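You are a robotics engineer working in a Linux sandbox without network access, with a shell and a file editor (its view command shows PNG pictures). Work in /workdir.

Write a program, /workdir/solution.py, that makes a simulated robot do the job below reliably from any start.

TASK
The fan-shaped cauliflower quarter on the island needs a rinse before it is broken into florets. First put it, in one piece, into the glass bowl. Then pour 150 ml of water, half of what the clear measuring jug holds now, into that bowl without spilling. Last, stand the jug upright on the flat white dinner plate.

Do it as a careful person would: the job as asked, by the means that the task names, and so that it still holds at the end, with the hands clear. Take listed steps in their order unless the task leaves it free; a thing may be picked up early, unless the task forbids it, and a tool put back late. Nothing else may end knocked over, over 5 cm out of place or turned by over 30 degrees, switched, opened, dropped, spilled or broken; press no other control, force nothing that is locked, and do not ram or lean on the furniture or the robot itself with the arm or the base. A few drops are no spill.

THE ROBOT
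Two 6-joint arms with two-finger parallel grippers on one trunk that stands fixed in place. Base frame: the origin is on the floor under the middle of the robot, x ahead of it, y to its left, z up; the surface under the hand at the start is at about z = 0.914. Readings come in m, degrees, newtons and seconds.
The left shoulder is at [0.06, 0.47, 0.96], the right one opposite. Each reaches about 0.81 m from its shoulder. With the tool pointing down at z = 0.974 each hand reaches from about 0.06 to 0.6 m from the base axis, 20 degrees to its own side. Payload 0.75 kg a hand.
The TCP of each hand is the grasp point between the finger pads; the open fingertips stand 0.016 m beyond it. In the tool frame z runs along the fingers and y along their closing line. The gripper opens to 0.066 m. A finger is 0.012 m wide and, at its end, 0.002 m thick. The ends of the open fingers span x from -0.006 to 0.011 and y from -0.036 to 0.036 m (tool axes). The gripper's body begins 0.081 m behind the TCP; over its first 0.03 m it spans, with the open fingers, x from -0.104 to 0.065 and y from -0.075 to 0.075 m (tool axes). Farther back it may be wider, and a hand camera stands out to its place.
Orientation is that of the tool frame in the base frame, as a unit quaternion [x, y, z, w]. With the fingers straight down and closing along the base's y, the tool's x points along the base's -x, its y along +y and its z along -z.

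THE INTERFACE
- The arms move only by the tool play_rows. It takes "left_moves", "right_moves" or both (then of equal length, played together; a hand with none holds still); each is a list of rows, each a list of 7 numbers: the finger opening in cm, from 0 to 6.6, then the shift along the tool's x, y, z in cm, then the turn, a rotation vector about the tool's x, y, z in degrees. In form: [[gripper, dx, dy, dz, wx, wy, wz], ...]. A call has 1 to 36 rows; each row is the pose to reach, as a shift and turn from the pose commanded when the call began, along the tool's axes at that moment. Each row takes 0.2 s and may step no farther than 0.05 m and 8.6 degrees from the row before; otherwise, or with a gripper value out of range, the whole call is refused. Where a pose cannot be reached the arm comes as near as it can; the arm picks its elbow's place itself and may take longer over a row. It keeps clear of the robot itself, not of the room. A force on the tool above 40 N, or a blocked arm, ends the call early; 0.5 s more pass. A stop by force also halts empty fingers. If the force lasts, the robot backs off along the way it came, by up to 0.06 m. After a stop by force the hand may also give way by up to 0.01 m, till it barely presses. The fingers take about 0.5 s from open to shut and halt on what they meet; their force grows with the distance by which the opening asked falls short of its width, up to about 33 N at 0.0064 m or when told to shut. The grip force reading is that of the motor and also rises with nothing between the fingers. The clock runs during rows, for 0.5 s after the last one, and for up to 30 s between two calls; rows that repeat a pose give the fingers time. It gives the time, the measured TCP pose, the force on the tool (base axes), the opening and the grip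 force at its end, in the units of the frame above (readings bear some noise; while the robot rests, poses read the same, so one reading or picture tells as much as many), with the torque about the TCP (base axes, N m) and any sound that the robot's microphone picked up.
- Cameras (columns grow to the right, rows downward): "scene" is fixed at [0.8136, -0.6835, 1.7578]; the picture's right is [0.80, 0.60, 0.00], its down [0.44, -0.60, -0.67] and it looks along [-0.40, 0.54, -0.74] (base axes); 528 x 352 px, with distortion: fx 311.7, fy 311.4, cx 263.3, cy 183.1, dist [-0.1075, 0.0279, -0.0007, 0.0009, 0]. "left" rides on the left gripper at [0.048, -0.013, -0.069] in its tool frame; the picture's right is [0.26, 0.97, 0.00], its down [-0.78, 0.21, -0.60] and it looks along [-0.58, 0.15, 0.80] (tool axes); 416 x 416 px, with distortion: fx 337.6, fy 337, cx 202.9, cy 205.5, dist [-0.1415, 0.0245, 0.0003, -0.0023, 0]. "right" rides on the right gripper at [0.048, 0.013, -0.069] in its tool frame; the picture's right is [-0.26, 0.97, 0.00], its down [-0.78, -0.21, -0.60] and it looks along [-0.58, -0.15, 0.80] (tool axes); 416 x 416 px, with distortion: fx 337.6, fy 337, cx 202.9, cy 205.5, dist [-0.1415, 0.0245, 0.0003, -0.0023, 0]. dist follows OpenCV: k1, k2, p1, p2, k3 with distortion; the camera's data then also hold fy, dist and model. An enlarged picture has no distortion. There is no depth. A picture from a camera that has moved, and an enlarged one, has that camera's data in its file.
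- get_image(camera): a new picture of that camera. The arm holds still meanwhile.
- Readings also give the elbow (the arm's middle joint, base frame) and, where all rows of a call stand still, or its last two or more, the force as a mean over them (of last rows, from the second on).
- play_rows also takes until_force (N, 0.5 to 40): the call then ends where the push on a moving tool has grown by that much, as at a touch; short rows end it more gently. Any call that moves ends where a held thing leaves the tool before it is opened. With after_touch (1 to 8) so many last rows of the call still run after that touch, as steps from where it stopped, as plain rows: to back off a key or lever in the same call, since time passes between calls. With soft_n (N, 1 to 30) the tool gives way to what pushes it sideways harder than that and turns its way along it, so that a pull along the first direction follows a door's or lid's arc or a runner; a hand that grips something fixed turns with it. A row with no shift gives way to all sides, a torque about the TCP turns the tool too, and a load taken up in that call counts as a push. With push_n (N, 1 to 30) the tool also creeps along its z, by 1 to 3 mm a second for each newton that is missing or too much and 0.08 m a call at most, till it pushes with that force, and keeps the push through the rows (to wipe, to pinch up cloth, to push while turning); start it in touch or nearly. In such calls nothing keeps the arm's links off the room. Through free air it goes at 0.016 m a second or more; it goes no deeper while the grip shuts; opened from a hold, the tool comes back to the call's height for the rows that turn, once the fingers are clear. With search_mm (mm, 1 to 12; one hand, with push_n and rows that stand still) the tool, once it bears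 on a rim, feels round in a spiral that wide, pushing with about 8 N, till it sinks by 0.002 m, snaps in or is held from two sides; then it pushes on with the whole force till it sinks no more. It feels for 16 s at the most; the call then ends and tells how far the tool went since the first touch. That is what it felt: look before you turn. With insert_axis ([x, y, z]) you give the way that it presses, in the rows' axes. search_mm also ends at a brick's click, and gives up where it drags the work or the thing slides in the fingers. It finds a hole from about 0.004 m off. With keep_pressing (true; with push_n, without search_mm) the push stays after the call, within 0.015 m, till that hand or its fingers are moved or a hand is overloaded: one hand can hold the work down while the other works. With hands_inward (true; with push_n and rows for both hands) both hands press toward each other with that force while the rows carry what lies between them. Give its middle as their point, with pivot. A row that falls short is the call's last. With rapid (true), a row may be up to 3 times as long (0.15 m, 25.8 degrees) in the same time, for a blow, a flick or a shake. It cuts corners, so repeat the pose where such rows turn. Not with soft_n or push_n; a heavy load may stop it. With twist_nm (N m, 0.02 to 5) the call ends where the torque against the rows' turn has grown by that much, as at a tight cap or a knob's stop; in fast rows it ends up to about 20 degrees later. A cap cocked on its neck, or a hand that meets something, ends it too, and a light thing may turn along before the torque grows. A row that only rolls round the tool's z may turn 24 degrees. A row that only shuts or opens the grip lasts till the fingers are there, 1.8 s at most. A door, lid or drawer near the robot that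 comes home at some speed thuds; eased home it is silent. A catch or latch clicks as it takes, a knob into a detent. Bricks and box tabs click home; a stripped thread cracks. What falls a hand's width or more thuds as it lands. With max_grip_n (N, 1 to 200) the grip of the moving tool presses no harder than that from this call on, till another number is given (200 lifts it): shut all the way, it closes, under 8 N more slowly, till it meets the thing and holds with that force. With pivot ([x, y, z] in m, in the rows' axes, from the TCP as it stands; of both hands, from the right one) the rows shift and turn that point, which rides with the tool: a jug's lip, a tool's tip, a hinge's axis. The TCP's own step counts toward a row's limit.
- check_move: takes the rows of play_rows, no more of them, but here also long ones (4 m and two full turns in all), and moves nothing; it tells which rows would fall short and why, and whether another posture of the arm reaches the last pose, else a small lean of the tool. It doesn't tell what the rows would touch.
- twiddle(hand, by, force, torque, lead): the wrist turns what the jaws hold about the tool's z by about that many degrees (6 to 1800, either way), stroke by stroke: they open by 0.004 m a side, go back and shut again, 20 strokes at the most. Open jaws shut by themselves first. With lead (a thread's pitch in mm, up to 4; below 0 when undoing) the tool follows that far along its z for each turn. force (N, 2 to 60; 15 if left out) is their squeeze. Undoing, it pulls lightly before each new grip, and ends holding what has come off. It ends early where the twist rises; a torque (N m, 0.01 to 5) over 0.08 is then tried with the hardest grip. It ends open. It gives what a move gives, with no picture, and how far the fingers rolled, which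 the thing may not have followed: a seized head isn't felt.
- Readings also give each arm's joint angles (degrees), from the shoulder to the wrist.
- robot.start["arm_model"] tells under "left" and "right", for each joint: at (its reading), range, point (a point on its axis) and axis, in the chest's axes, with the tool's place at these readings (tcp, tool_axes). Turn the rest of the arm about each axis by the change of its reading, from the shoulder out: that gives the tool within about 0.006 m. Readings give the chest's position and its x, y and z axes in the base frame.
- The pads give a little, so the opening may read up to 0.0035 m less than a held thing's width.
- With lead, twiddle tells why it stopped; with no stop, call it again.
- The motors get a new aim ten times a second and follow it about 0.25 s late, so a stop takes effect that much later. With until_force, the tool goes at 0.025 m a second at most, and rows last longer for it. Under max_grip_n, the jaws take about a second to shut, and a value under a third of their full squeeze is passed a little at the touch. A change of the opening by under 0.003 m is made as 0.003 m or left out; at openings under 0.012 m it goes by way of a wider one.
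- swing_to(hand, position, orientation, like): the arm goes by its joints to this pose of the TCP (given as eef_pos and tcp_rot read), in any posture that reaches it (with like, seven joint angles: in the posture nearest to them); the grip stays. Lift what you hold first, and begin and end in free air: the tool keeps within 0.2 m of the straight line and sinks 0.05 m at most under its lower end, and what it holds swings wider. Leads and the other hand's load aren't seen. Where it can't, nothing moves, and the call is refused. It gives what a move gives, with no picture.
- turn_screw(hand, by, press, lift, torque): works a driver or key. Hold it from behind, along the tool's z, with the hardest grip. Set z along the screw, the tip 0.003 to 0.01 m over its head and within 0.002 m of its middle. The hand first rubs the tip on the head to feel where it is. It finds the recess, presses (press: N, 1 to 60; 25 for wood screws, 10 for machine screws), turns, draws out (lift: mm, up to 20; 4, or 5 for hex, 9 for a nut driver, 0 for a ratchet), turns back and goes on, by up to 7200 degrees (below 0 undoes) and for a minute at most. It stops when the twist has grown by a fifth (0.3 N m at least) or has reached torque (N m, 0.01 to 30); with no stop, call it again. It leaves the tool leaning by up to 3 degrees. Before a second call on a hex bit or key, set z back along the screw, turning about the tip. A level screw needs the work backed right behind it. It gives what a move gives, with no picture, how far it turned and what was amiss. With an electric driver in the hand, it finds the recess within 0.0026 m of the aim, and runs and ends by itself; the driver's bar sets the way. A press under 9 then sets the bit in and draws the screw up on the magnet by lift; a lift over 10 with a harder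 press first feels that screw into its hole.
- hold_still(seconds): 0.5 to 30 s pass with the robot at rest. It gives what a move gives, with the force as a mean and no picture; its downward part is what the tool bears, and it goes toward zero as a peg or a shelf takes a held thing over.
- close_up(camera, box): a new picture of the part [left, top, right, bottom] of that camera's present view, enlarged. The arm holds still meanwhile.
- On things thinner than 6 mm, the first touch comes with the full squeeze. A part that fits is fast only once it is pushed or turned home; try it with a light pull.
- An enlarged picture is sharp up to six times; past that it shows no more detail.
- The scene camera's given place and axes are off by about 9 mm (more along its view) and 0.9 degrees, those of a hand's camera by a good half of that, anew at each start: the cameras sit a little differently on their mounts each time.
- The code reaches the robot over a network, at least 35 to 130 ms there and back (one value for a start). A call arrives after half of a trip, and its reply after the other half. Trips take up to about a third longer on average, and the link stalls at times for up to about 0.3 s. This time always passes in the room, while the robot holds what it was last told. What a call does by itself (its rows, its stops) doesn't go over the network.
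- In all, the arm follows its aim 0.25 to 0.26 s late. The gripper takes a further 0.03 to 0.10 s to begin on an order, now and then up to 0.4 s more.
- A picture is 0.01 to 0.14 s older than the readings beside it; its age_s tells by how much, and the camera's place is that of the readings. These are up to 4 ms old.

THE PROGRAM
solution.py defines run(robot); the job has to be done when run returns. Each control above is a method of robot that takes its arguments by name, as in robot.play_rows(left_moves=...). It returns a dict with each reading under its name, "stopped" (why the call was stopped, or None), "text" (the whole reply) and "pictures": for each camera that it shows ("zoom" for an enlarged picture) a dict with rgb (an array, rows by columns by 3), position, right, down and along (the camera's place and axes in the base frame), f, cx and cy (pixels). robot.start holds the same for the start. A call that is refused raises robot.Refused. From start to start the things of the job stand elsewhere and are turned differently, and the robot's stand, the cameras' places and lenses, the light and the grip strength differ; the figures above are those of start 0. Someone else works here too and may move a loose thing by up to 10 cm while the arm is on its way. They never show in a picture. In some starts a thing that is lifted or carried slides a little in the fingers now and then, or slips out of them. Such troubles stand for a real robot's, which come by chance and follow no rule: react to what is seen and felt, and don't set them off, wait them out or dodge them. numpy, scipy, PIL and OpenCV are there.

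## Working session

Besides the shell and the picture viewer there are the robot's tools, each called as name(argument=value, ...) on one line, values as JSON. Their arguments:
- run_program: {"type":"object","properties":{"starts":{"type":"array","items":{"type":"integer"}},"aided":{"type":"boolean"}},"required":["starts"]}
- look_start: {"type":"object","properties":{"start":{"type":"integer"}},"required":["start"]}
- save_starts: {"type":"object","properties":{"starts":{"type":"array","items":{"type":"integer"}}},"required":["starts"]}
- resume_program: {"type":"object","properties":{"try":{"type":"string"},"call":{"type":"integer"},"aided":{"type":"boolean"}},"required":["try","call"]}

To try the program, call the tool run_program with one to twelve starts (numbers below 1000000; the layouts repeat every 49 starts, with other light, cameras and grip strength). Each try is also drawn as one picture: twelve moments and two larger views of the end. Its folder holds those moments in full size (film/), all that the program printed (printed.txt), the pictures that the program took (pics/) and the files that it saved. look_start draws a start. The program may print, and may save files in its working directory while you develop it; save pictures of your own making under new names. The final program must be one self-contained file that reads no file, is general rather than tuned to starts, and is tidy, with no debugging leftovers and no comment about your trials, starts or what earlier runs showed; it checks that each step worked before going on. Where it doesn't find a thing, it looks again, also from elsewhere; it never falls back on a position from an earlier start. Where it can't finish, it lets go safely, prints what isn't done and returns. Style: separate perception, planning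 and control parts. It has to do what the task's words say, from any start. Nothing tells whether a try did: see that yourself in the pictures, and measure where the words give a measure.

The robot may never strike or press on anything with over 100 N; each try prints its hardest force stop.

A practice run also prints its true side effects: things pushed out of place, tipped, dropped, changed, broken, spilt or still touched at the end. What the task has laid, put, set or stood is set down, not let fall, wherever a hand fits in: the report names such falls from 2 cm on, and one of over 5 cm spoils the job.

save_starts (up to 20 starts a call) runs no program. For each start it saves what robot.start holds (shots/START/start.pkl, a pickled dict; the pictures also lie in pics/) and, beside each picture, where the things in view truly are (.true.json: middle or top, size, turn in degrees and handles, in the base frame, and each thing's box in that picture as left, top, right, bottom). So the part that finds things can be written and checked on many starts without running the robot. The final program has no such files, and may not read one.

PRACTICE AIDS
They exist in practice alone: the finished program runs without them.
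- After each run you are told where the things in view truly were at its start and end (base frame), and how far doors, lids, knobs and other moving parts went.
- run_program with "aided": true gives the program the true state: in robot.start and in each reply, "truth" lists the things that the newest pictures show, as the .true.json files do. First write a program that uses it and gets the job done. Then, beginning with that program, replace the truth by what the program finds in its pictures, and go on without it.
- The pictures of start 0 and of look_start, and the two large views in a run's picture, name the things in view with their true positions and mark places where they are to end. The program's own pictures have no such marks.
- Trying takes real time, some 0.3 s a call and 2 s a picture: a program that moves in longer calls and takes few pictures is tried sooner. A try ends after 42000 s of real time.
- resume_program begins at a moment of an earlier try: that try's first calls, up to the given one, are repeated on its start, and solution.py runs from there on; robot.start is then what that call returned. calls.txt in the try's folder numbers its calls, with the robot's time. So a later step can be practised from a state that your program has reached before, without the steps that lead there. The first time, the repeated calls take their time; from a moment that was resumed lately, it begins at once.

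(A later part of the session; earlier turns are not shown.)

```bash
cd /workdir; cat src/e_find.py src/ee_cameras.py src/f_arm.py
```

```text
# ----------------------------------------------------------------------------
# Perception: finding things in a picture
# ----------------------------------------------------------------------------


def camera_mount_error(view, tool):
    """The correction, in the tool frame, that puts the open fingers where their camera sees them."""
    fits = [align(view, finger_outline, lambda x: tool @ pose(place=x + guess), [0.005] * 3, 10)
            for guess in itertools.product((-0.005, 0, 0.005), (-0.003, 0.003), (0,))]
    return inverse(max(fits, key=lambda T: agreement(view, finger_outline, T))) @ tool


def fit_near(view, shape, T, width=8, shift=0.02, rise=0.0, spin=15.0, lean=0.0):
    """The agreement and pose of a thing near T, seen by a camera whose place and tilt are a little off."""
    def placed(x):
        near = turned(shifted(T, x[:3]), x[3:6], T[:3, 3] + x[:3])
        skewed = turned(near, (x[6], x[7], 0), view.eye)
        return shifted(skewed, (near - skewed)[:3, 3] * (1, 1, 0))

    height, tilt = view.doubt
    fitted = align(view, shape, placed, [shift, shift, np.hypot(height, rise), lean, lean, spin, tilt, tilt], width)
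    return agreement(view, shape, fitted), fitted


def fit_around(view, shape, guesses, reach, rise=0.0, **freedom):
    """Like fit_near, for a thing that lies within reach of one of the guesses."""
    distance = np.linalg.norm(guesses[0][:3, 3] - view.eye)
    sway = np.hypot(np.hypot(view.doubt[0], rise), distance * np.radians(view.doubt[1]))
    heights = (0, -1.3 * sway, 1.3 * sway) if sway > 0.03 * distance else (0,)
    step = max(6 / view.scale(guesses[0][:3, 3]), reach / 16)
    found = scan(view, shape, [shifted(T, Z * h) for T in guesses for h in heights], reach, step, 6)
    starts = [T for _, T in found] + guesses[:1]
    return max((fit_near(view, shape, T, 10, rise=rise, **freedom) for T in starts), key=lambda fit: fit[0])


def nudge(view, shape, T, point, reach):
    """The agreement and pose of a thing near the camera, whose turn is known and whose point is within reach."""
    def fit(start):
        U = align(view, shape, lambda x: turned(shifted(start, x[:3]), x[3:], apply(start, point) + x[:3]),
                  [0.006] * 3 + [1.5] * 3, 4)
        return agreement(view, shape, U), U

    heights = np.arange(-0.6, 0.61, 0.2) * reach
    found = scan(view, shape, [shifted(T, Z * h) for h in heights], reach, 0.002, 12)
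    return max((fit(U) for _, U in found + [(0, T)]),
               key=lambda f: f[0] - 0.04 * (np.linalg.norm(apply(f[1], point) - apply(T, point)) / reach) ** 2)


def fit_quarter(view, guess, reach):
    """Like fit_around, for a quarter in either resting pose; it looks alike in both, so the guessed one is favoured."""
    fits = [fit_around(view, Quarter.outline, spins(Quarter.resting(pose(turn, guess[:3, 3])), range(0, 360, 15)),
                       reach, lean=1.0) for turn in (np.eye(3), Quarter.PROPPED)]
    return max(fits, key=lambda fit: fit[0] + 0.08 * (Quarter.propped(fit[1]) == Quarter.propped(guess)))


def fit_jug(view, shape, guess, reach):
    """Like fit_around, for a jug that may be turned any way: its body first, then its handle."""
    fit = fit_around(view, shape, spins(guess, range(0, 360, 30)), reach)
    ways = spins(fit[1], range(0, 360, 2))
    scores = []
    for T in ways:
        sides = Jug.BAR.tube(apply(inverse(T), view.eye), Y, *Jug.BAR_SECTION)
        scores.append(np.mean(np.min([view.edge_profiles(*side.seen(view, T), LINE, 2).max(axis=1)
                                      for side in sides], axis=0)))
    peaks = np.where(scores >= ndimage.maximum_filter1d(scores, 11, mode="wrap"), scores, 0)
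    fits = [fit_near(view, shape, ways[i], 3, spin=3) for i in np.argsort(-peaks)[:3]]
    return max(fits + [fit], key=lambda f: f[0])


def water_level(view, T, low, high):
    """The agreement and height of the water's surface in the jug at T, which stands about upright."""
    level = inverse(upright_turn(T)) @ T

    def surface(height):
        return Jug.shore(height), pose(level[:3, :3], apply(T, Z * height))

    heights = np.arange(low, high, 0.0005)
    best = heights[np.argmax([agreement(view, *surface(h), slack=2) for h in heights])]
    shape, flat = surface(best)
    top = align(view, shape, lambda x: turned(shifted(flat, T[:3, 2] * x[0]), (x[1], x[2], 0), flat[:3, 3]),
                [0.003, 1, 1], 4)
    base = align(view, Jug.bottom, lambda x: shifted(T, T[:3, 2] * x[0]), [0.001], 2)
    return agreement(view, shape, top), float(apply(inverse(base), top[:3, 3])[2])


def table_outline(view, feet):
    """The corners of the table's top: the wood around the feet of the things that stand on it."""
    cell = 0.01
    axes = [np.arange(low - 0.3, high + 0.3, cell) for low, high in zip(feet.min(axis=0), feet.max(axis=0))]
    grid = np.stack(np.broadcast_arrays(axes[0][:, None], axes[1], TABLE), -1)
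    pixels = view.project(grid)
    colour = view.sample(pixels)
    among = np.zeros(grid.shape[:2], np.uint8)
    cv2.fillConvexPoly(among, cv2.convexHull(((feet - grid[0, 0, :2]) / cell)[:, ::-1].astype(np.int32)), 1)
    warmth = colour[..., 0] - colour[..., 2]
    bare = (among > 0) & (warmth > np.median(warmth[among > 0]) - 0.1)
    off = colour - np.median(colour[bare & (colour[..., 1] >= np.median(colour[bare][:, 1]))], axis=0)
    wood = (np.abs(off.mean(axis=2)) < 0.2) & (np.ptp(off, axis=2) < 0.2) & view.shows(pixels)
    labels = ndimage.label(ndimage.binary_opening(wood, iterations=2))[0]
    top = np.isin(labels, labels[among > 0]) & (labels > 0)
    return cv2.convexHull(np.vstack([grid[top][:, :2], feet]).astype(np.float32))


def paleness(view, centre, radius):
    """The share of a level disc that shows cauliflower white instead of wood or glass."""
    points = np.vstack([centre + heading(np.arange(0, 360, 15.0)) * r for r in np.linspace(0.2, 1, 5) * radius])
    pixels = view.project(points)
    colour = view.sample(pixels[None])[0]
    wood = np.median(view.sample(view.project(centre + heading(np.arange(0, 360, 5.0)) * 0.13)[None])[0], axis=0)
    shown = view.shows(pixels)
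    return np.sum(((colour - wood) @ PALE > 0.15) & shown) / max(shown.sum(), 0.5 * len(points))


class Cameras:
    """Takes pictures and gives them as Views in the frame in which the hands move."""

    def __init__(self, link, hands):
        self.link, self.hands = link, hands
        self.scene_shift = np.zeros(3)
        self.wide = {name: View(picture) for name, picture in link.readings["pictures"].items()}
        self.scene = self.wide["scene"].pose
        self.mount_error = {side: camera_mount_error(self.wide[side], hand.pose) for side, hand in hands.items()}
        self.on_tool = {side: self.mount_error[side] @ inverse(hand.pose) @ self.wide[side].pose
                        for side, hand in hands.items()}

    def present(self, camera):
        """A View that has the camera's present pose."""
        self.wide[camera].pose = (shifted(self.scene, self.scene_shift) if camera == "scene"
                                  else self.hands[camera].pose @ self.on_tool[camera])
        return self.wide[camera]

    def faces(self, camera, point):
        wide = self.present(camera)
        return wide.frames(wide.project(point), 15)

    def box(self, camera, point, radius):
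        """The part of the camera's picture that shows a ball around the point."""
        wide = self.present(camera)
        half = wide.size / wide.size[1] * np.clip(radius * wide.scale(point), wide.size[1] / 12, wide.size[1] / 2)
        middle = np.clip(wide.project(point), half, wide.size - half)
        return np.concatenate([middle - half, middle + half]).astype(int).tolist()

    def view(self, camera, point=None, radius=None):
        """A new picture, enlarged around the point if one is given."""
        if point is None:
            picture = self.link.call("get_image", camera=camera)["pictures"][camera]
        else:
            picture = self.link.call("close_up", camera=camera, box=self.box(camera, point, radius))["pictures"]["zoom"]
        if camera == "scene":
            view = View(picture)
            view.pose = shifted(view.pose, self.scene_shift)
        else:
            view, tool = View(picture, (0.005, 3.0)), self.hands[camera].pose
            view.pose = tool @ self.mount_error[camera] @ inverse(tool) @ view.pose
            for corners in finger_solids(self.hands[camera].width):
                view.hide_solid(apply(tool, corners))
        for hand in self.hands.values():
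            if hand.side != camera:
                view.hide_arm(hand.balls())
        return view


# ----------------------------------------------------------------------------
# Planning: reach and clearance
# ----------------------------------------------------------------------------


class Arm:
    """Closed-form kinematics of one arm, and the room that it takes up."""

    UPPER, FOREARM, HAND = np.hypot(0.3, 0.06), 0.3, 0.2
    CRANK = np.arctan2(0.06, 0.3)
    # With less reach to spare than this, a loaded arm may read its own friction as a great force.
    EASY_SPARE = 0.12
    # Balls (x, y, z, radius) that cover the gripper, in the tool frame.
    BALLS = np.array([(0, 0.025, 0, 0.012), (0, -0.025, 0, 0.012), (0, 0.032, -0.035, 0.018),
                      (0, -0.032, -0.035, 0.018), (0, 0.042, -0.07, 0.025), (0, -0.042, -0.07, 0.025),
                      (0, 0.045, -0.098, 0.032), (0, -0.045, -0.098, 0.032), (0.043, 0, -0.085, 0.022),
                      (-0.075, 0, -0.1, 0.032), (0, 0, -0.115, 0.042), (0, 0, -0.16, 0.04),
                      (0, 0, -0.2, 0.04)])

    def __init__(self, side, start):
        model = start["arm_model"][side]
        self.side = side
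        self.shoulder = np.add(start["chest position"], model["point"][1])
        self.signs = np.array([-1, 1, 1, -1, 1, -1] if side == "left" else [1] * 6)
        self.low, self.high = np.delete(np.array(model["range"], float), 2, axis=0).T

    def solve(self, poses):
        """For each pose: the joint angles (wrist bent forward), the elbow and the reach to spare."""
        poses = np.asarray(poses)
        wrist = poses[:, :3, 3] - self.HAND * poses[:, :3, 2] - self.shoulder
        span = np.linalg.norm(wrist, axis=1)
        spare = self.UPPER + self.FOREARM - span
        span = np.clip(span, 0.05, self.UPPER + self.FOREARM - 1e-5)
        swivel = np.arctan2(wrist[:, 1], wrist[:, 0])
        lean = (np.arctan2(np.hypot(wrist[:, 0], wrist[:, 1]), wrist[:, 2])
                - np.arccos((self.UPPER ** 2 + span ** 2 - self.FOREARM ** 2) / (2 * self.UPPER * span)))
        bend = np.arccos((span ** 2 - self.UPPER ** 2 - self.FOREARM ** 2) / (2 * self.UPPER * self.FOREARM))
        forearm = Rotation.from_euler("ZY", np.column_stack([swivel, lean + bend])).as_matrix()
        M = forearm.transpose(0, 2, 1) @ poses[:, :3, :3]
        joints = np.column_stack([swivel, lean - self.CRANK, bend + self.CRANK,
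                                  np.arctan2(M[:, 1, 2], M[:, 0, 2]), np.arccos(np.clip(M[:, 2, 2], -1, 1)),
                                  np.arctan2(M[:, 2, 1], -M[:, 2, 0])])
        elbow = self.shoulder + self.UPPER * (np.sin(lean)[:, None] * heading(np.degrees(swivel))
                                              + np.cos(lean)[:, None] * Z)
        return np.degrees(joints) * self.signs, elbow, spare

    def tool_poses(self, joints):
        swivel, lean, bend, *wrist = np.radians(np.asarray(joints) * self.signs).T
        upper, forearm = (Rotation.from_euler("ZY", np.column_stack([swivel, a]))
                          for a in (lean + self.CRANK, lean + bend))
        turns = (forearm * Rotation.from_euler("ZYZ", np.column_stack(wrist))).as_matrix()
        places = (self.shoulder + upper.apply(Z * self.UPPER) + forearm.apply(Z * self.FOREARM)
                  + turns[:, :, 2] * self.HAND)
        return [pose(R, p) for R, p in zip(turns, places)]

    def postures(self, poses):
        """The two ways in which the wrist can follow the poses, as joint angles."""
        joints = self.solve(poses)[0]
        for way in (joints, joints * (1, 1, 1, 1, -1, 1) + (0, 0, 0, 180, 0, 180)):
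            way = way.copy()
            way[0] = wrap(way[0])
            yield np.unwrap(way, period=360, axis=0)

    def way(self, poses, now):
        """The joint angles along the poses for an arm that begins near the angles now."""
        return min(self.postures(poses), key=lambda way: np.abs(way[0] - now).sum())

    def play(self, way):
        """The degrees by which the joints stay clear of their stops."""
        return np.minimum(way - self.low, self.high - way).min()

    def strain(self, poses, now=None, loaded=False):
        """How awkward a path is (inf if it cannot be followed), and the posture to begin it in."""
        spare = self.solve(poses)[2].min()
        cost = penalty(spare, 0.008, 0.06)
        if loaded:
            cost = 3 * penalty(spare, 0.012, self.EASY_SPARE) + 12 * penalty(spare, 0.012, 0.07)
        ways = list(self.postures(poses)) if now is None else [self.way(poses, now)]
        costs = [penalty(self.play(way), 5, 30) + 0.3 * penalty(np.abs(way[:, 4]).min(), 5 if loaded else -1, 15)
                 + 0.1 * np.abs(way[:, 3]).max() / 180 for way in ways]
        return cost + min(costs), ways[int(np.argmin(costs))][0]

    def balls(self, poses):
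        """Balls that cover the gripper and the forearm at each pose."""
        poses = np.asarray(poses)
        hand = placed_balls(poses, self.BALLS)
        wrist, elbow = hand[:, -1:], np.insert(self.solve(poses)[1], 3, 0.04, axis=1)[:, None]
        return np.concatenate([hand, wrist + (elbow - wrist) * np.linspace(0.2, 1, 5)[:, None]], axis=1)


def penalty(room, least, ample):
    """0 with ample room, rising to 1 with the least room, inf below that."""
    return np.inf if room < least else max(0.0, (ample - room) / (ample - least)) ** 2


def placed_balls(poses, balls):
    poses = np.asarray(poses)
    centres = balls[:, :3] @ poses[:, :3, :3].transpose(0, 2, 1) + poses[:, None, :3, 3]
    return np.concatenate([centres, np.broadcast_to(balls[:, 3:], centres.shape[:2] + (1,))], axis=2)


def clearance(balls, things):
    """The least gap between the balls and the things ({kind: pose}), each taken as a cone on the table."""
    x, y, z, radius = np.reshape(balls, (-1, 4)).T[:, :, None]
    cx, cy, foot, top, height = np.array([(*T[:2, 3], *kind.SOLID) for kind, T in things.items()]).T
    beside = np.hypot(x - cx, y - cy) - foot - (top - foot) * np.clip((z - TABLE) / height, 0, 1)
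    above = z - TABLE - height
    outside = np.hypot(np.maximum(beside, 0), np.maximum(above, 0))
    return float(np.min(outside + np.minimum(np.maximum(beside, above), 0) - radius))


def separation(balls, others):
    a, b = np.reshape(balls, (-1, 1, 4)), np.reshape(others, (1, -1, 4))
    return float(np.min(np.linalg.norm(a[..., :3] - b[..., :3], axis=2) - a[..., 3] - b[..., 3]))


def without(things, kind):
    return {k: T for k, T in things.items() if k is not kind}


def tool_cost(arm, poses, things, now=None, loaded=False):
    """The cost of taking the tool along the poses (inf if it cannot be done), and the posture to begin in."""
    cost, posture = arm.strain(poses, now, loaded)
    if np.isfinite(cost):
        cost += penalty(clearance(arm.balls(poses), things), 0.012, 0.045)
    return cost, posture


def free_route(arm, start, now, goal, posture, things, other_arm):
    """Legs through free air to a goal in a given posture: (pose, None) goes straight, (pose, joints) swings."""
    def room(poses):
        balls = arm.balls(poses)
        return min(clearance(balls, things), separation(balls, other_arm) - 0.02,
                   np.min(balls[..., 2] - balls[..., 3]) - TABLE)

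    def straight(A, B, joints):
        """The joints at the end of a straight move; None if it is blocked or comes nearer to things than its ends."""
        path = through([A, B], 0.02, 5)
        way, spare = arm.way(path, joints), arm.solve(path)[2]
        followed = (spare.min() > min(0.002, spare[0] - 0.001) and arm.play(way) > min(0, arm.play(way[0]) - 1)
                    and np.abs(np.diff(way, axis=0)).max() < 30)
        return way[-1] if followed and room(path) > min(0.035, room([A]) - 0.005, room([B]) - 0.005) else None

    def exits(T, joints):
        """Short moves from a pose, upwards and towards the shoulder: (length, pose, joints)."""
        inwards = unit((arm.shoulder - T[:3, 3]) * (1, 1, 0))
        for length, way in itertools.product(np.arange(0.04, 0.25, 0.04), (Z + 0.4 * inwards, 0.5 * Z + inwards)):
            U = shifted(T, length * way)
            if (end := straight(T, U, joints)) is not None:
                yield length, U, end
        yield 0.0, T, joints

    end = straight(start, goal, now) if gap(start, goal)[0] < 0.15 else None
    if end is not None and np.abs(end - posture).max() < 30:
        return [(goal, None)]
    pairs = sorted(itertools.product(exits(start, now), exits(goal, posture)), key=lambda p: p[0][0] + p[1][0])
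    for margin, ((up, A, first), (down, B, last)) in itertools.product((0.045, 0.025), pairs):
        if room(arm.tool_poses(np.linspace(first, last, 30))) > margin:
            return [(A, None)] * bool(up) + [(B, last)] + [(goal, None)] * bool(down)
    return None


def viewpoints(arm, camera, point, distance, things, other_arm, clutter=(), like=None):
    """Tool poses, with postures, from which the hand's camera has a clear view of the point; best first.

    Views along which the clutter lies are avoided, and postures near the one to be like are favoured.
    """
    options, outward = [], bearing(point - arm.shoulder)
    for aside, pitch, far in itertools.product(range(-90, 91, 15), (65, 75, 85), (1.0, 1.25, 1.6)):
        T = aimed(outward + aside, pitch, np.zeros(3))
        eye = T @ camera @ pose(rotation(X * 7))
        T = shifted(T, point - eye[:3, 3] - distance * far * eye[:3, 2])
        cost, posture = arm.strain([T], like)
        balls = arm.balls([T])
        sight = np.insert(point - np.outer(np.linspace(0.02, distance * far, 12), eye[:3, 2]), 3, 0, axis=1)
        cost += (penalty(clearance(balls, things), 0.035, 0.07) + penalty(separation(balls, other_arm), 0.07, 0.14)
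                 + 2 * penalty(separation(sight, other_arm), -0.05, 0.07) + 0.5 * (far - 1))
        cost += 0.02 * abs(pitch - 75) + (0.1 * abs(aside) / 75 if like is None else
                                          0.01 * abs(wrap(outward + aside - bearing(arm.tool_poses([like])[0][:3, 2]))))
        for place in clutter:
            cost += 0.5 * abs(unit((place - point) * (1, 1, 0)) @ unit(eye[:3, 2] * (1, 1, 0))) ** 2
        if np.isfinite(cost):
            options.append((cost, T, posture))
    return [option[1:] for option in sorted(options, key=lambda option: option[0])]
```

```bash
cd /workdir; cat src/g_plan.py
```

```text
# ----------------------------------------------------------------------------
# Planning: how to handle the quarter
# ----------------------------------------------------------------------------

FINGER_MIDDLE, FINGERTIP = 0.0026, 0.016


def from_fingertips(T):
    """The tool pose that puts the point midway between the fingertips at T."""
    return T @ pose(place=(-FINGER_MIDDLE, 0, -FINGERTIP))


class Cradle:
    """Lifting the narrow end on two fingers rolls the quarter onto its broad end."""

    OPENING = 0.026
    AXIS, NARROW_END = heading(19), heading(109)
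    CONTACT = 0.002 * AXIS + 0.058 * NARROW_END - 0.002 * Z
    TOOL = from_fingertips(aimed(-71, 30, CONTACT))
    ROLLS_BY = -0.04 * NARROW_END
    LOOKS = ((0, 0, -0.11), (0, 0, -0.055))

    @classmethod
    def tools(cls):
        return [(0.0, cls.TOOL)]

    @classmethod
    def path(cls, Q):
        tool, axis, rolling = Q @ cls.TOOL, Q[:3, :3] @ cls.AXIS, cls.rolling()
        path = [shifted(tool, apply(Q, point) - apply(Q, cls.CONTACT)) for point in rolling]
        return path, shifted(path[-1], 0.05 * np.cross(Z, axis) + 0.02 * Z)

    @classmethod
    def rolling(cls):
        T = np.eye(4)
        floor = Quarter.POINTS[:, 2].min()
        for _ in range(17):
            yield apply(T, cls.CONTACT)
            points = apply(T, Quarter.POINTS)
            T = turned(T, 3 * cls.AXIS, points[points[:, 2] < points[:, 2].min() + 0.002].mean(axis=0))
            T = shifted(T, Z * (floor - apply(T, Quarter.POINTS)[:, 2].min()))


class Pinch:
    """The raised end of the propped quarter, between the coring cut and the underside."""

    OPENING, FORCE, WIDTHS = 0.056, 10.0, (0.022, 0.041)
    NORMAL = Quarter.NORMALS[2]
    END = unit(np.cross(NORMAL, heading(17.7)))
    ACROSS = np.cross(END, NORMAL)
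    STRAIGHT = from_fingertips(frame(-END, 0.05 * ACROSS - NORMAL, 0.005 * ACROSS + 0.057 * END + 0.0145 * NORMAL))
    LOOKS = ((0.05, 0, -0.1), (0.02, 0, -0.055), (0, 0, -0.025))

    @classmethod
    def tools(cls):
        """The grips with their prices: swivelling about the closing line lengthens the arm's reach."""
        return [(abs(angle) / 40, turned(cls.STRAIGHT, cls.STRAIGHT[:3, 1] * angle, backed(cls.STRAIGHT, -0.011)[:3, 3]))
                for angle in range(-48, 49, 8)]


def in_bowl(Q, bowl, above=0.0):
    """The quarter, turned as Q, where it lies deepest in the bowl without touching; raised by above."""
    points = Quarter.POINTS @ Q[:3, :3].T

    def height(aside):
        return np.max(np.interp(np.hypot(*(points[:, :2] + aside).T), *Bowl.INSIDE) - points[:, 2])

    aside = min(itertools.product(np.arange(-0.02, 0.021, 0.004), repeat=2), key=height)
    return pose(Q[:3, :3], bowl[:3, 3] + (*aside, height(aside) + above))


def way_into_bowl(arm, now, Q, held, things):
    """The cost and the poses of the held quarter from Q, up past the rim and over it to the bowl's floor."""
    top = Z * (TABLE + Bowl.SOLID[2] + Quarter.PROPPED_HEIGHT + 0.03)
    others = without(without(things, Bowl), Quarter)

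    def cost(way):
        return tool_cost(arm, [T @ held for T in through(way, 0.03, 10)], others, now)[0]

    def rising_cost(way):
        balls = placed_balls(through(way[1:], 0.02, 10)[1:], np.insert(Quarter.POINTS, 3, 0, axis=1))
        return (cost(way) + min(penalty(clearance(balls, without(things, Quarter)), -0.01, 0.02), 3.0)
                + 3 * level_distance(way[0][:3, 3], way[-1][:3, 3]))

    rising = min(([Q, shifted(Q, Z * 0.015), pose(Q[:3, :3], Q[:3, 3] * (1, 1, 0) + top + (*aside, 0))]
                  for aside in itertools.product(np.arange(-0.075, 0.076, 0.025), repeat=2)), key=rising_cost)
    ends = [in_bowl(T, things[Bowl]) for T in spins(Q, range(-90, 91, 10))]
    way = min((rising + [pose(end[:3, :3], end[:3, 3] * (1, 1, 0) + top), end] for end in ends),
              key=lambda way: cost(way) + 0.002 * gap(Q, way[-1])[1])
    return cost(way), way


# ----------------------------------------------------------------------------
# Planning: how to handle the jug
# ----------------------------------------------------------------------------


class Grip:
    """A way for one arm to hold the jug: by the handle to carry it, or by the rim to turn it where it stands."""

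    ON_HANDLE = np.array([Jug.HANDLE, 0, 0.1])
    PITCH, DEPTH, SPLAY = 30, -0.004, 6
    # Under the jug's weight, hand and jug hang lower than the readings say.
    DROOP = shifted(turned(np.eye(4), -5 * Y, ON_HANDLE), -0.002 * Z)
    # The handle is felt for this far below the hold, where its bend is out of the way.
    FEELING_DROP = 0.028

    def __init__(self, arm, tool, carries):
        self.arm, self.tool, self.carries = arm, tool, carries
        self.opening = 0.028 if carries else 0.05
        self.price = 1.0 if carries else 1.3

    @classmethod
    def every(cls, arms):
        for arm, side in itertools.product(arms, (90, -90)):
            on_handle = aimed(side + cls.SPLAY * np.sign(side), cls.PITCH, cls.ON_HANDLE)
            yield cls(arm, on_handle @ pose(place=(-FINGER_MIDDLE, 0, cls.DEPTH)), True)
            for at in (-135, -105, -75, -45, 45, 75, 105, 135):
                yield cls(arm, aimed(at + side, 45, heading(at) * 0.059 + Z * 0.137), False)

    def cost(self, jugs, things, now=None):
        """The cost of moving the held jug along these poses, and the posture to begin in."""
        cost, posture = tool_cost(self.arm, [J @ self.tool for J in jugs], things, now, True)
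        if np.isfinite(cost):
            cost += penalty(clearance(placed_balls(jugs, Jug.BALLS), things), 0.0, 0.03)
        return cost, posture

    def away(self, tool, distance):
        """The tool drawn back from its hold: level from the handle, along its fingers from the rim."""
        return shifted(tool, -distance * unit(tool[:3, 2] * (1, 1, not self.carries)))

    def cost_at_rest(self, J, things):
        """The cost of taking or leaving the jug where it stands at J."""
        tool = J @ self.tool
        low = shifted(tool, -Z * self.FEELING_DROP * self.carries)
        path = [self.away(tool, 0.075), self.away(low, 0.035), low, tool, shifted(tool, Z * 0.05 * self.carries)]
        return tool_cost(self.arm, path, things, None, True)[0]

    def cost_to_pour(self, jugs, things, eye, now=None):
        """Like cost; the wrist also has to stay well bent, and the arm should not hide the jug from the eye."""
        cost, posture = self.cost(jugs, things, now)
        if np.isfinite(cost):
            tools = [J @ self.tool for J in jugs]
            cost += penalty(np.abs(self.arm.way(tools, posture)[:, 4]).min(), 8, 35)
            for J, balls in zip(jugs[::3], self.arm.balls(tools[::3])):
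                middle = Jug.middle(J)
                sight = np.insert(middle + np.outer(np.linspace(0, 0.5, 15), unit(eye - middle)), 3, 0, axis=1)
                cost += 0.3 * min(penalty(separation(sight, balls), -0.02, 0.06), 1.5)
        return cost


class Feeling:
    """How much deeper than was seen the handle lies, from how far the fingers shut on it at several depths."""

    # Behind their pads the fingers are hollow: their opening, by how far they reach beyond the best hold.
    BEYOND = (-0.024, -0.016, -0.01, 0.008, 0.012, 0.016)
    WIDTHS = (0.0, 0.0083, 0.0097, 0.0097, 0.0088, 0.0066)
    DEPTHS = np.arange(-0.03, 0.03, 0.001)

    def __init__(self):
        self.misfit = (self.DEPTHS / 0.008) ** 2

    def note(self, depth, width):
        self.misfit += np.minimum(((np.interp(depth - self.DEPTHS, self.BEYOND, self.WIDTHS) - width) / 0.0006) ** 2, 25)

    def estimate(self):
        """The depth and its doubt."""
        weights = np.exp(-self.misfit / 2)
        depth = np.average(self.DEPTHS, weights=weights)
        return depth, np.sqrt(np.average((self.DEPTHS - depth) ** 2, weights=weights))

    def most_telling(self):
        return self.estimate()[0] + 0.013


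def pouring(arm, bowl, side, tilts):
    """The jug's poses at these tilts, pouring from a bearing of the bowl: upright it hangs beside the rim.

    An arm that has far to reach pours into the nearer half of the bowl.
    """
    towards_arm, across = (arm.shoulder - bowl[:3, 3]) * (1, 1, 0), heading(side + 90)
    target = bowl[:3, 3] + across * (across @ unit(towards_arm)) * np.interp(np.linalg.norm(towards_arm), (0.57, 0.65), (0, 0.03))
    poses = []
    for tilt in tilts:
        out, height = (np.interp(tilt, (0, 50, 60), values) for values in ((0.14, 0.035, 0.03), (0.195, 0.175, 0.16)))
        R = rotation(Z * side) @ rotation(-Y * tilt)
        poses.append(pose(R, target + heading(side) * out + Z * height - R @ Jug.LIP))
    return poses


def carrying(start, end, height, long_way):
    """The jug's poses from start to end, upright, with its base at least this high between them."""
    spin = wrap(yaw_of(end) - yaw_of(start))
    spin -= 360 * np.sign(spin) * long_way
    shares = np.linspace(0, 1, 2 + int(max(abs(spin) / 8, level_distance(start[:3, 3], end[:3, 3]) / 0.03)))
    return ([start] + [standing(start[:3, 3] + (end - start)[:3, 3] * s, yaw_of(start) + spin * s, TABLE + height)
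                       for s in shares] + [end])


class Carry:
    """One hold on the jug: the grip, the jug's path, and the bowl's side if the path leads to the pour."""

    def __init__(self, grip, path, posture, side):
        self.grip, self.path, self.posture, self.side = grip, path, posture, side


class JugRoutes:
    """The cheapest chain of holds that takes the jug to the bowl and then onto the plate.

    Between two holds the jug rests on the table, where the other hand or another grip takes over.
    """

    YAWS = range(0, 360, 15)
    TILTS = (0, 12, 25, 37, 48, 60, 71)

    def __init__(self, grips, prices, things, table, last_rest, eye):
        self.grips, self.prices, self.jug, self.things = grips, np.array(prices), things[Jug], without(things, Jug)
        in_place = spins(last_rest, self.YAWS)
        on_table = in_place + [standing(place, yaw) for place in self.free_spots(table) for yaw in self.YAWS]
        self.rests = on_table + [standing(things[Plate][:3, 3], yaw, TABLE + Plate.FLOOR) for yaw in self.YAWS]
        self.on_plate = np.arange(len(self.rests)) >= len(on_table)
        self.tiltings = [[pouring(g.arm, things[Bowl], side, self.TILTS) for side in self.YAWS] for g in grips]
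        self.holds = np.array([[g.cost_at_rest(J, self.things) if g.carries or i < len(in_place) else np.inf
                                for i, J in enumerate(self.rests)] for g in grips])
        crowding = [penalty(clearance(placed_balls([J], Jug.BALLS), self.things), 0.008, 0.04) for J in on_table]
        self.leavings = self.holds + np.pad(crowding, (0, len(self.YAWS)))
        self.pours = np.array([[g.cost_to_pour(tilting, self.things, eye) if g.carries else np.inf
                                for tilting in tiltings] for g, tiltings in zip(grips, self.tiltings)])
        self.after = self.costs_to_go(np.where(self.on_plate, 0.0, np.inf), np.inf)
        self.after_pour = (self.leavings + self.after).min(axis=1)
        self.before = self.costs_to_go(np.full(len(self.rests), np.inf), self.pours.min(axis=1) + self.after_pour)

    def free_spots(self, table):
        """Places between the bowl and the plate, well inside the table's edge, with room for the jug."""
        middle = (self.things[Bowl][:2, 3] + self.things[Plate][:2, 3]) / 2
        spots = [middle + shift for shift in itertools.product(np.arange(-0.16, 0.161, 0.04), repeat=2)]
        return [p for p in spots if cv2.pointPolygonTest(table, tuple(p), True) > 0.07
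                and clearance([(*p, TABLE + z, 0.06) for z in (0.02, 0.1)], self.things) > 0.02]

    def costs_to_go(self, costs, finishing):
        """For each rest, the least cost to the job's end if all ways between rests were free."""
        for _ in range(4):
            onward = np.minimum((self.leavings + costs).min(axis=1), finishing)
            via = (self.holds + (self.prices + onward)[:, None]).min(axis=0)
            costs = np.where(self.on_plate, costs, np.minimum(costs, via))
        return costs

    def moves(self, start, rest, to_pour, held):
        """What may come next: (cost, estimate of what follows, grip's index, rest's index, side's index)."""
        for g in range(len(self.grips)) if held is None else [held]:
            taking = self.prices[g] + self.holds[g, rest] if held is None else 0
            to_go = self.before if to_pour else self.after
            for r in np.flatnonzero(np.isfinite(taking + self.leavings[g] + to_go)):
                yield taking + self.leavings[g, r] + effort(start, self.rests[r]), to_go[r], g, r, None
            for s in np.flatnonzero(np.isfinite(taking + self.pours[g] + self.after_pour[g]) & to_pour):
                yield taking + self.pours[g, s] + effort(start, self.tiltings[g][s][0]), self.after_pour[g], g, None, s

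    def best_way(self, start, now, g, r, s):
        """The added cost and the Carry for a move, over or around what is in between."""
        grip, best = self.grips[g], (np.inf, None)
        ending = [self.rests[r]] if s is None else self.tiltings[g][s]
        for height, long_way in itertools.product((0.065, 0.135) if grip.carries else (0.0,), (False, True)):
            path = carrying(start, ending[0], height, long_way)
            followed, posture = grip.arm.strain([J @ grip.tool for J in path + ending], now, True)
            if np.isfinite(followed):
                cost = 0.4 * grip.cost(path[1:-1], self.things, posture)[0] + 0.3 * (height > 0.1)
                if cost < best[0]:
                    best = cost, Carry(grip, path, posture, None if s is None else self.YAWS[s])
        return best

    def chain(self, to_pour, held=None, now=None):
        """The Carries from the jug's present pose to the job's end, or None; held is the index of its grip."""
        queue, order, visited = [], itertools.count(), set()

        def branch(spent, chain, start, rest, to_pour, held, now):
            for cost, to_go, *move in self.moves(start, rest, to_pour, held):
                heapq.heappush(queue, (spent + cost + 1.2 * to_go, next(order), spent + cost,
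                                       chain, start, now, to_pour, move, None))

        branch(0, [], self.jug, 0, to_pour, held, now)
        for _ in range(1500):
            if not queue:
                break
            key, _, spent, chain, start, now, to_pour, (g, r, s), carry = heapq.heappop(queue)
            state = (r, to_pour) if s is None else (g, s, "pour")
            if state in visited:
                continue
            if carry is None:
                cost, carry = self.best_way(start, now, g, r, s)
                if carry:
                    heapq.heappush(queue, (key + cost, next(order), spent + cost,
                                           chain, start, now, to_pour, (g, r, s), carry))
                continue
            visited.add(state)
            if s is not None:
                posture = carry.grip.arm.way([J @ carry.grip.tool for J in carry.path], carry.posture)[-1]
                branch(spent, chain + [carry], carry.path[-1], None, False, g, posture)
            elif self.on_plate[r]:
                return chain + [carry]
            else:
                branch(spent, chain + [carry], self.rests[r], r, to_pour, None, None)
        return None


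def effort(start, end):
    return 0.3 * level_distance(start[:3, 3], end[:3, 3]) + 0.001 * abs(wrap(yaw_of(end) - yaw_of(start)))


class Dosing:
    """Tilts that pour the portion in a few helpings, each corrected by what the last one left."""

    # The jug keeps this many millilitres at this tilt, and so many fewer for each further degree.
    KEEPS, AT_TILT, PER_DEGREE = 220.0, 64.0, 15.0
    TOLERANCE = 8.0

    def __init__(self, volume):
        self.left, self.goal = volume, volume - PORTION
        self.tilt = None

    def start_over(self):
        """Forget the last tilt, as the jug is held in another way."""
        self.tilt = None

    def next_tilt(self, left):
        """The next tilt, given the millilitres left in the jug; None when enough is poured."""
        excess, flowed = left - self.goal, self.left - left > 12
        self.left = left
        if excess < self.TOLERANCE:
            return None
        if self.tilt is None:
            self.tilt = self.AT_TILT + (self.KEEPS - self.goal - 55) / self.PER_DEGREE
        elif flowed:
            self.tilt += min(excess, 0.5 * excess + 18) / self.PER_DEGREE
        else:
            self.tilt += np.clip(0.5 * excess / self.PER_DEGREE, 0.5, 3.0)
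        return self.tilt
```

```bash
cd /workdir; cat src/h_control.py src/i_workspace.py
```

```text
# ----------------------------------------------------------------------------
# Control: the hands
# ----------------------------------------------------------------------------


class Setback(Exception):
    """A step did not work out; it may be tried again."""


class Halt(Setback):
    """The robot ended a move early."""


class Link:
    """The robot's controls and its newest readings."""

    def __init__(self, robot):
        self.robot, self.readings = robot, dict(robot.start)

    def call(self, control, **arguments):
        try:
            reply = getattr(self.robot, control)(**arguments)
        except self.robot.Refused as refusal:
            raise Setback(f"{control} was refused: {refusal}") from refusal
        self.readings.update(reply)
        return reply


class Hand:
    """One arm. Its joints are soft and stick, so each is aimed past its goal by as much as it was seen to trail."""

    WIDE = 0.066
    # Degrees by which each joint trails as its angle falls and as it rises, with the wrist half a metre out.
    TRAIL = np.array([(-0.2, -2.2, -0.85, -0.4, -0.35, -0.3), (0.2, 0.0, 0.05, 0.3, 0.15, 0.3)])
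    LIFTING = np.array([False, True, True, False, False, False])
    JUG_TRAIL = np.array([(0, -2.0, -0.5, 0, 0, 0), (0, -1.0, -0.35, 0, 0, 0)])

    def __init__(self, link, side):
        self.link, self.side, self.arm = link, side, Arm(side, link.readings)
        self.opening = self.WIDE
        self.home, self.home_posture = self.pose, self.joints
        self.goal = self.aim = self.pose
        self.trail, self.rising = self.TRAIL, np.zeros(6, bool)
        self.track, self.unloaded = [], None

    def reading(self, name):
        return self.link.readings[f"{self.side}_{name}"]

    @property
    def pose(self):
        return pose(Rotation.from_quat(self.reading("tcp_rot")).as_matrix(), self.reading("eef_pos"))

    @property
    def joints(self):
        return np.delete(self.reading("joint angles"), 2)

    @property
    def width(self):
        return self.reading("gripper_width")

    @property
    def loaded(self):
        return self.unloaded is not None

    @property
    def parked(self):
        return gap(self.goal, self.home)[0] < 0.02

    def balls(self):
        return self.arm.balls([self.pose])[0]

    def check(self, reply):
        if reply["stopped"]:
            self.goal = self.aim = self.pose
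            raise Halt(reply["stopped"])

    def play(self, aims, **options):
        for first in range(0, len(aims), 36):
            batch = aims[first:first + 36]
            steps = [inverse(self.aim) @ T for T in batch]
            rows = [[100 * self.opening, *(100 * T[:3, 3]).tolist(), *rotvec(T).tolist()] for T in steps]
            reply = self.link.call("play_rows", **{f"{self.side}_moves": rows}, **options)
            self.aim = batch[-1]
            self.check(reply)

    def leverage(self, T):
        """How much more each joint trails at this pose: the shoulder's share grows with the reach."""
        wrist = backed(T, Arm.HAND)[:3, 3]
        return np.array([1, max(level_distance(wrist, self.arm.shoulder), 0.2) / 0.5, 1, 1, 1, 1])

    def aims(self, path, careful):
        """What to command so that the tool passes through the path.

        When a stretched arm lifts one of shoulder and elbow and lowers the other, their friction reads
        as a great force on the tool. There they move in turn.
        """
        passed, *way = self.arm.way([self.pose] + path, self.joints)
        aims = []
        for T, joints, spare in zip(path, way, self.arm.solve(path)[2]):
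            moves, lifted = np.abs(joints - passed) > 0.06, np.minimum(joints, passed)
            self.rising, passed = np.where(moves, joints > passed, self.rising), np.where(moves, joints, passed)
            stages = [(joints, self.rising)]
            if self.rising[1] != self.rising[2] and spare < 0.5 * careful:
                stages = [(np.where(self.LIFTING, stage, joints), np.where(self.LIFTING, lowering, self.rising))
                          for stage, lowering in ((lifted, False), (lifted, False), (joints, True), (joints, True))]
            for stage, self.rising in stages:
                aims.append(stage + np.choose(self.rising, self.trail) * self.leverage(T))
        return through([self.aim] + self.arm.tool_poses(aims), 0.048, 8.4)[1:]

    def paced(self, path, careful):
        """The path in shorter steps where the arm is stretched."""
        steps = np.interp(self.arm.solve(path)[2] / careful, (0.55, 0.8, 1), (0.003, 0.007, 0.03))
        return [T for A, B, step in zip([self.goal] + path, path, steps) for T in between(A, B, step, 8.0)]

    def follow(self, poses, step=0.03, turn=6.0, rest=1):
        """Move through the poses, by step metres and turn degrees a row, and stay for rest rows.

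        Where a stretched arm is halted by its own friction, it goes on with more care.
        """
        path = through([self.goal] + poses, step, turn)[1:]
        if self.loaded and self.arm.play(self.arm.way([self.pose] + path, self.joints)[1:]) < 0:
            raise Setback(f"the {self.side} wrist cannot turn that far")
        for halts in range(4):
            careful = Arm.EASY_SPARE * (2.0 if halts else 1.0 if self.loaded else 0.5)
            path = self.paced(path, careful)
            aims, self.goal = self.aims(path, careful), poses[-1]
            try:
                self.play(aims + aims[-1:] * rest)
                return self.track.extend(path)
            except Halt as halt:
                passed = int(np.argmin([np.dot(gap(T, self.pose), (1, 0.002)) for T in path]))
                self.track.extend(path[:passed])
                path = path[passed:]
                if halts == 3 or "force" not in str(halt) or self.arm.solve([self.pose])[2][0] > Arm.EASY_SPARE:
                    raise

    def load(self, trail):
        """Begin to carry something under which the joints trail by this much more."""
        self.track, self.unloaded, self.trail = [self.goal], self.trail, self.trail + trail

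    def unload(self):
        if self.loaded:
            self.trail, self.unloaded = self.unloaded, None

    def learn(self):
        """Note how far the joints stayed behind in the last move, which has to have ended in free air."""
        reached, wanted = self.arm.way([self.pose, self.goal], self.joints)
        behind = wanted - reached
        behind[[3, 5]] -= (behind[[3, 5]] - behind[[3, 5]].mean()) * max(0, 1 - abs(wanted[4]) / 20)
        seen = np.clip(np.choose(self.rising, self.trail) + behind / self.leverage(self.goal), -7, 7)
        self.trail = np.array([np.where(self.rising, np.minimum(self.trail[0], seen), seen),
                               np.where(self.rising, seen, np.maximum(self.trail[1], seen))])

    def trim(self, rounds=3, tolerance=0.0015):
        """After a move in free air, correct the aim until the tool is at its goal."""
        for _ in range(rounds):
            distance, angle = gap(self.pose, self.goal)
            if distance > 0.05 or angle > 12:
                raise Setback(f"the {self.side} hand did not get to its goal")
            self.learn()
            if distance < tolerance and angle < 600 * tolerance:
                return
            self.follow([self.goal])

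    def reach(self, T, step=0.015, tolerance=0.0015):
        self.follow([T], step, 5)
        self.trim(tolerance=tolerance)

    def swing(self, T, posture):
        reply = self.link.call("swing_to", hand=self.side, position=T[:3, 3].tolist(),
                               orientation=Rotation.from_matrix(T[:3, :3]).as_quat().tolist(),
                               like=np.insert(posture, 2, 0).tolist())
        self.goal = self.aim = T
        self.check(reply)

    def fingers(self, opening, rows=4, **options):
        self.opening = opening
        self.play([self.aim] * rows, **options)

    def shut(self, force, rows=8):
        self.fingers(0.0, rows, max_grip_n=force)


# ----------------------------------------------------------------------------
# Control: looking around and moving among the things
# ----------------------------------------------------------------------------


Sighting = collections.namedtuple("Sighting", "score pose view")


class Workspace:
    """The hands, the cameras, and where the things were last seen."""

    MIDDLE, EXTENT = np.array([0.5, 0.0, TABLE]), (0.3, 0.62)
    SURE, ENOUGH = 0.5, 0.33

    def __init__(self, robot):
        self.link = Link(robot)
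        self.hands = {side: Hand(self.link, side) for side in ("left", "right")}
        self.cameras = Cameras(self.link, self.hands)
        self.things, self.table = {}, None
        self.level = Jug.level(2 * PORTION)

    @property
    def holder(self):
        return next((hand for hand in self.hands.values() if hand.loaded), None)

    def other(self, hand):
        return self.hands["left" if hand.side == "right" else "right"]

    def travel(self, hand, T, posture):
        """Take an empty hand through free air, moving the other aside if it is in the way."""
        other = self.other(hand)
        legs = free_route(hand.arm, hand.pose, hand.joints, T, posture, self.things, other.balls())
        if legs is None and T is not hand.home and other is not self.holder and not other.parked:
            self.park(other)
            return self.travel(hand, T, posture)
        if legs is None:
            raise Setback(f"the {hand.side} hand has no free way")
        for goal, joints in legs:
            if joints is None:
                hand.follow([goal], rest=0)
            else:
                hand.swing(goal, joints)

    def park(self, hand):
        if not hand.parked:
            self.travel(hand, hand.home, hand.home_posture)

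    def stand_off(self, hand, point, distance, busy=None, choice=0, **wishes):
        """Aim a hand's camera at the point, clear of the balls that the other arm takes up."""
        busy = self.other(hand).balls() if busy is None else busy
        options = viewpoints(hand.arm, self.cameras.on_tool[hand.side], point, distance, self.things, busy, **wishes)
        for _ in range(choice):
            options = [o for o in options if gap(o[0], options[0][0])[0] > 0.15]
        if not options:
            raise Setback(f"the {hand.side} camera has no clear view")
        self.travel(hand, *options[0])
        hand.follow([options[0][0]], rest=2)

    def outline(self, kind):
        return Jug.filled(self.level) if kind is Jug else kind.outline

    def fit(self, kind, view, guess, reach):
        """The agreement and pose of a resting thing within reach of a guess."""
        if kind is Jug:
            return fit_jug(view, self.outline(Jug), guess, reach)
        if kind is Quarter:
            return fit_quarter(view, guess, reach)
        return fit_around(view, kind.outline, [guess], reach)

    def candidates(self, kind, view):
        """Likely places of a thing anywhere in a picture, leaving out those that other things take up."""
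        guesses, shape = kind.search(self.MIDDLE + X * 0.3 * (kind is Block), self.level)
        found = scan(view, shape, guesses, self.EXTENT, 0.008 if kind is Quarter else 0.005, 12)
        return [T for _, T in found if self.has_room(kind, T)]

    def has_room(self, kind, T):
        return all(level_distance(T[:3, 3], U[:3, 3]) > 0.7 * (kind.SOLID[0] + other.SOLID[0])
                   for other, U in without(self.things, kind).items() if {kind, other} != {Jug, Plate})

    def enlarged(self, camera, kind, T):
        return self.cameras.view(camera, kind.middle(T), kind.SIZE + 0.04)

    def search(self, camera, kind):
        """Fits of a thing at the likely places in a camera's picture."""
        for place in self.candidates(kind, self.cameras.view(camera))[:3]:
            guess = pose(self.things.get(kind, np.eye(4))[:3, :3], place[:3, 3])
            yield self.fit(kind, self.enlarged(camera, kind, guess), guess, 0.035)

    def scene_fits(self, kind):
        if kind in self.things:
            yield self.fit(kind, self.enlarged("scene", kind, self.things[kind]), self.things[kind], 0.035)
        yield from self.search("scene", kind)

    def all_fits(self, kind):
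        """Fits of a thing, from the quickest look to the most thorough."""
        yield from self.scene_fits(kind)
        for hand in self.hands.values():
            if hand is not self.holder:
                side = np.sign(hand.arm.shoulder[1])
                point = self.things[kind][:3, 3] if kind in self.things else self.MIDDLE + Y * side * 0.15
                self.stand_off(hand, point, 0.45)
                yield from self.search(hand.side, kind)
                self.park(hand)
        yield from self.search("scene", kind)

    def note(self, kind, fits, enough):
        """Note a thing's place from the first sure fit or else the best one; False if none is good enough."""
        best = (0.0, None)
        for fit in fits:
            best = max(best, fit, key=lambda f: f[0])
            if best[0] > self.SURE:
                break
        if best[0] >= enough:
            self.things[kind] = kind.resting(best[1])
        return best[0] >= enough

    def recheck(self, kind):
        """Note where a resting thing is now, if the scene camera can tell."""
        self.note(kind, self.scene_fits(kind), self.ENOUGH + 0.1)

    def locate(self, kind):
        """Find a resting thing anew, and note where it is."""
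        if not self.note(kind, self.all_fits(kind), self.ENOUGH):
            raise Setback(f"the {kind.__name__.lower()} is nowhere to be seen")
        return self.things[kind]

    def survey(self):
        for kind in (Bowl, Plate, Quarter, Jug):
            self.locate(kind)
        view = self.cameras.view("scene")
        for guess in self.candidates(Block, view)[:1]:
            self.things[Block] = Block.resting(fit_near(view, Block.outline, guess, 3)[1])
        self.table = table_outline(view, np.array([T[:2, 3] for T in self.things.values()]))

    def shift(self, by):
        """Move all that is known, and what the scene camera will see, so that it agrees with a hand's readings."""
        self.cameras.scene_shift += by
        self.things = {kind: shifted(T, by) for kind, T in self.things.items()}
        self.table = np.float32(self.table + by[:2])

    def register(self, kind, T):
        """Note that a hand sees the thing at T, and make the scene camera agree."""
        known = self.things[kind]
        score, seen = fit_around(self.enlarged("scene", kind, known), self.outline(kind), [known], 0.02)
        if score > self.ENOUGH + 0.1 and level_distance(T[:3, 3], seen[:3, 3]) < 0.06:
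            self.shift((T - seen)[:3, 3] * (1, 1, 0))
        self.things[kind] = kind.resting(T)

    def watch(self, worker, point, busy=None, **wishes):
        """Aim the other hand's camera at a point that the working hand comes to, if it can be done."""
        try:
            self.stand_off(self.other(worker), point, 0.42, busy, **wishes)
        except Setback:
            self.park(self.other(worker))

    def compare(self, camera, kind, expected, reference):
        """One camera's Sighting of the held thing, placed by what it sees of a resting reference thing."""
        known = self.things[reference]
        if not all(self.cameras.faces(camera, p) for p in (kind.middle(expected), reference.middle(known))):
            return Sighting(0.0, None, None)
        score, base = fit_around(self.enlarged(camera, reference, known), reference.outline, [known], 0.05)
        if score < self.ENOUGH:
            return Sighting(0.0, None, None)
        view = self.enlarged(camera, kind, expected)
        view.pose = pose(place=known[:3, 3]) @ inverse(upright_turn(base)) @ pose(place=-base[:3, 3]) @ view.pose
        view.doubt = (0.0, 0.3)
        held = fit_around(view, kind.outline, [expected], 0.045, rise=0.02, lean=6.0, spin=6.0)
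        return Sighting(min(score + 0.1, held[0]), held[1], view)

    def relate(self, kind, expected, reference, looks):
        """A Sighting of the held thing among the resting ones.

        Each look is "scene", "hand" for the other hand where it is, or the number of a viewpoint for that hand.
        """
        self.recheck(reference)
        best = Sighting(0.0, None, None)
        for look in looks:
            if isinstance(look, int):
                self.watch(self.holder, kind.middle(expected), choice=look)
            camera = "scene" if look == "scene" else self.other(self.holder).side
            best = max(best, self.compare(camera, kind, expected, reference), key=lambda s: s.score)
            if best.score > self.ENOUGH + 0.1:
                break
        if best.score < self.ENOUGH:
            raise Setback(f"the {kind.__name__.lower()} is not to be seen in the hand")
        return best
```

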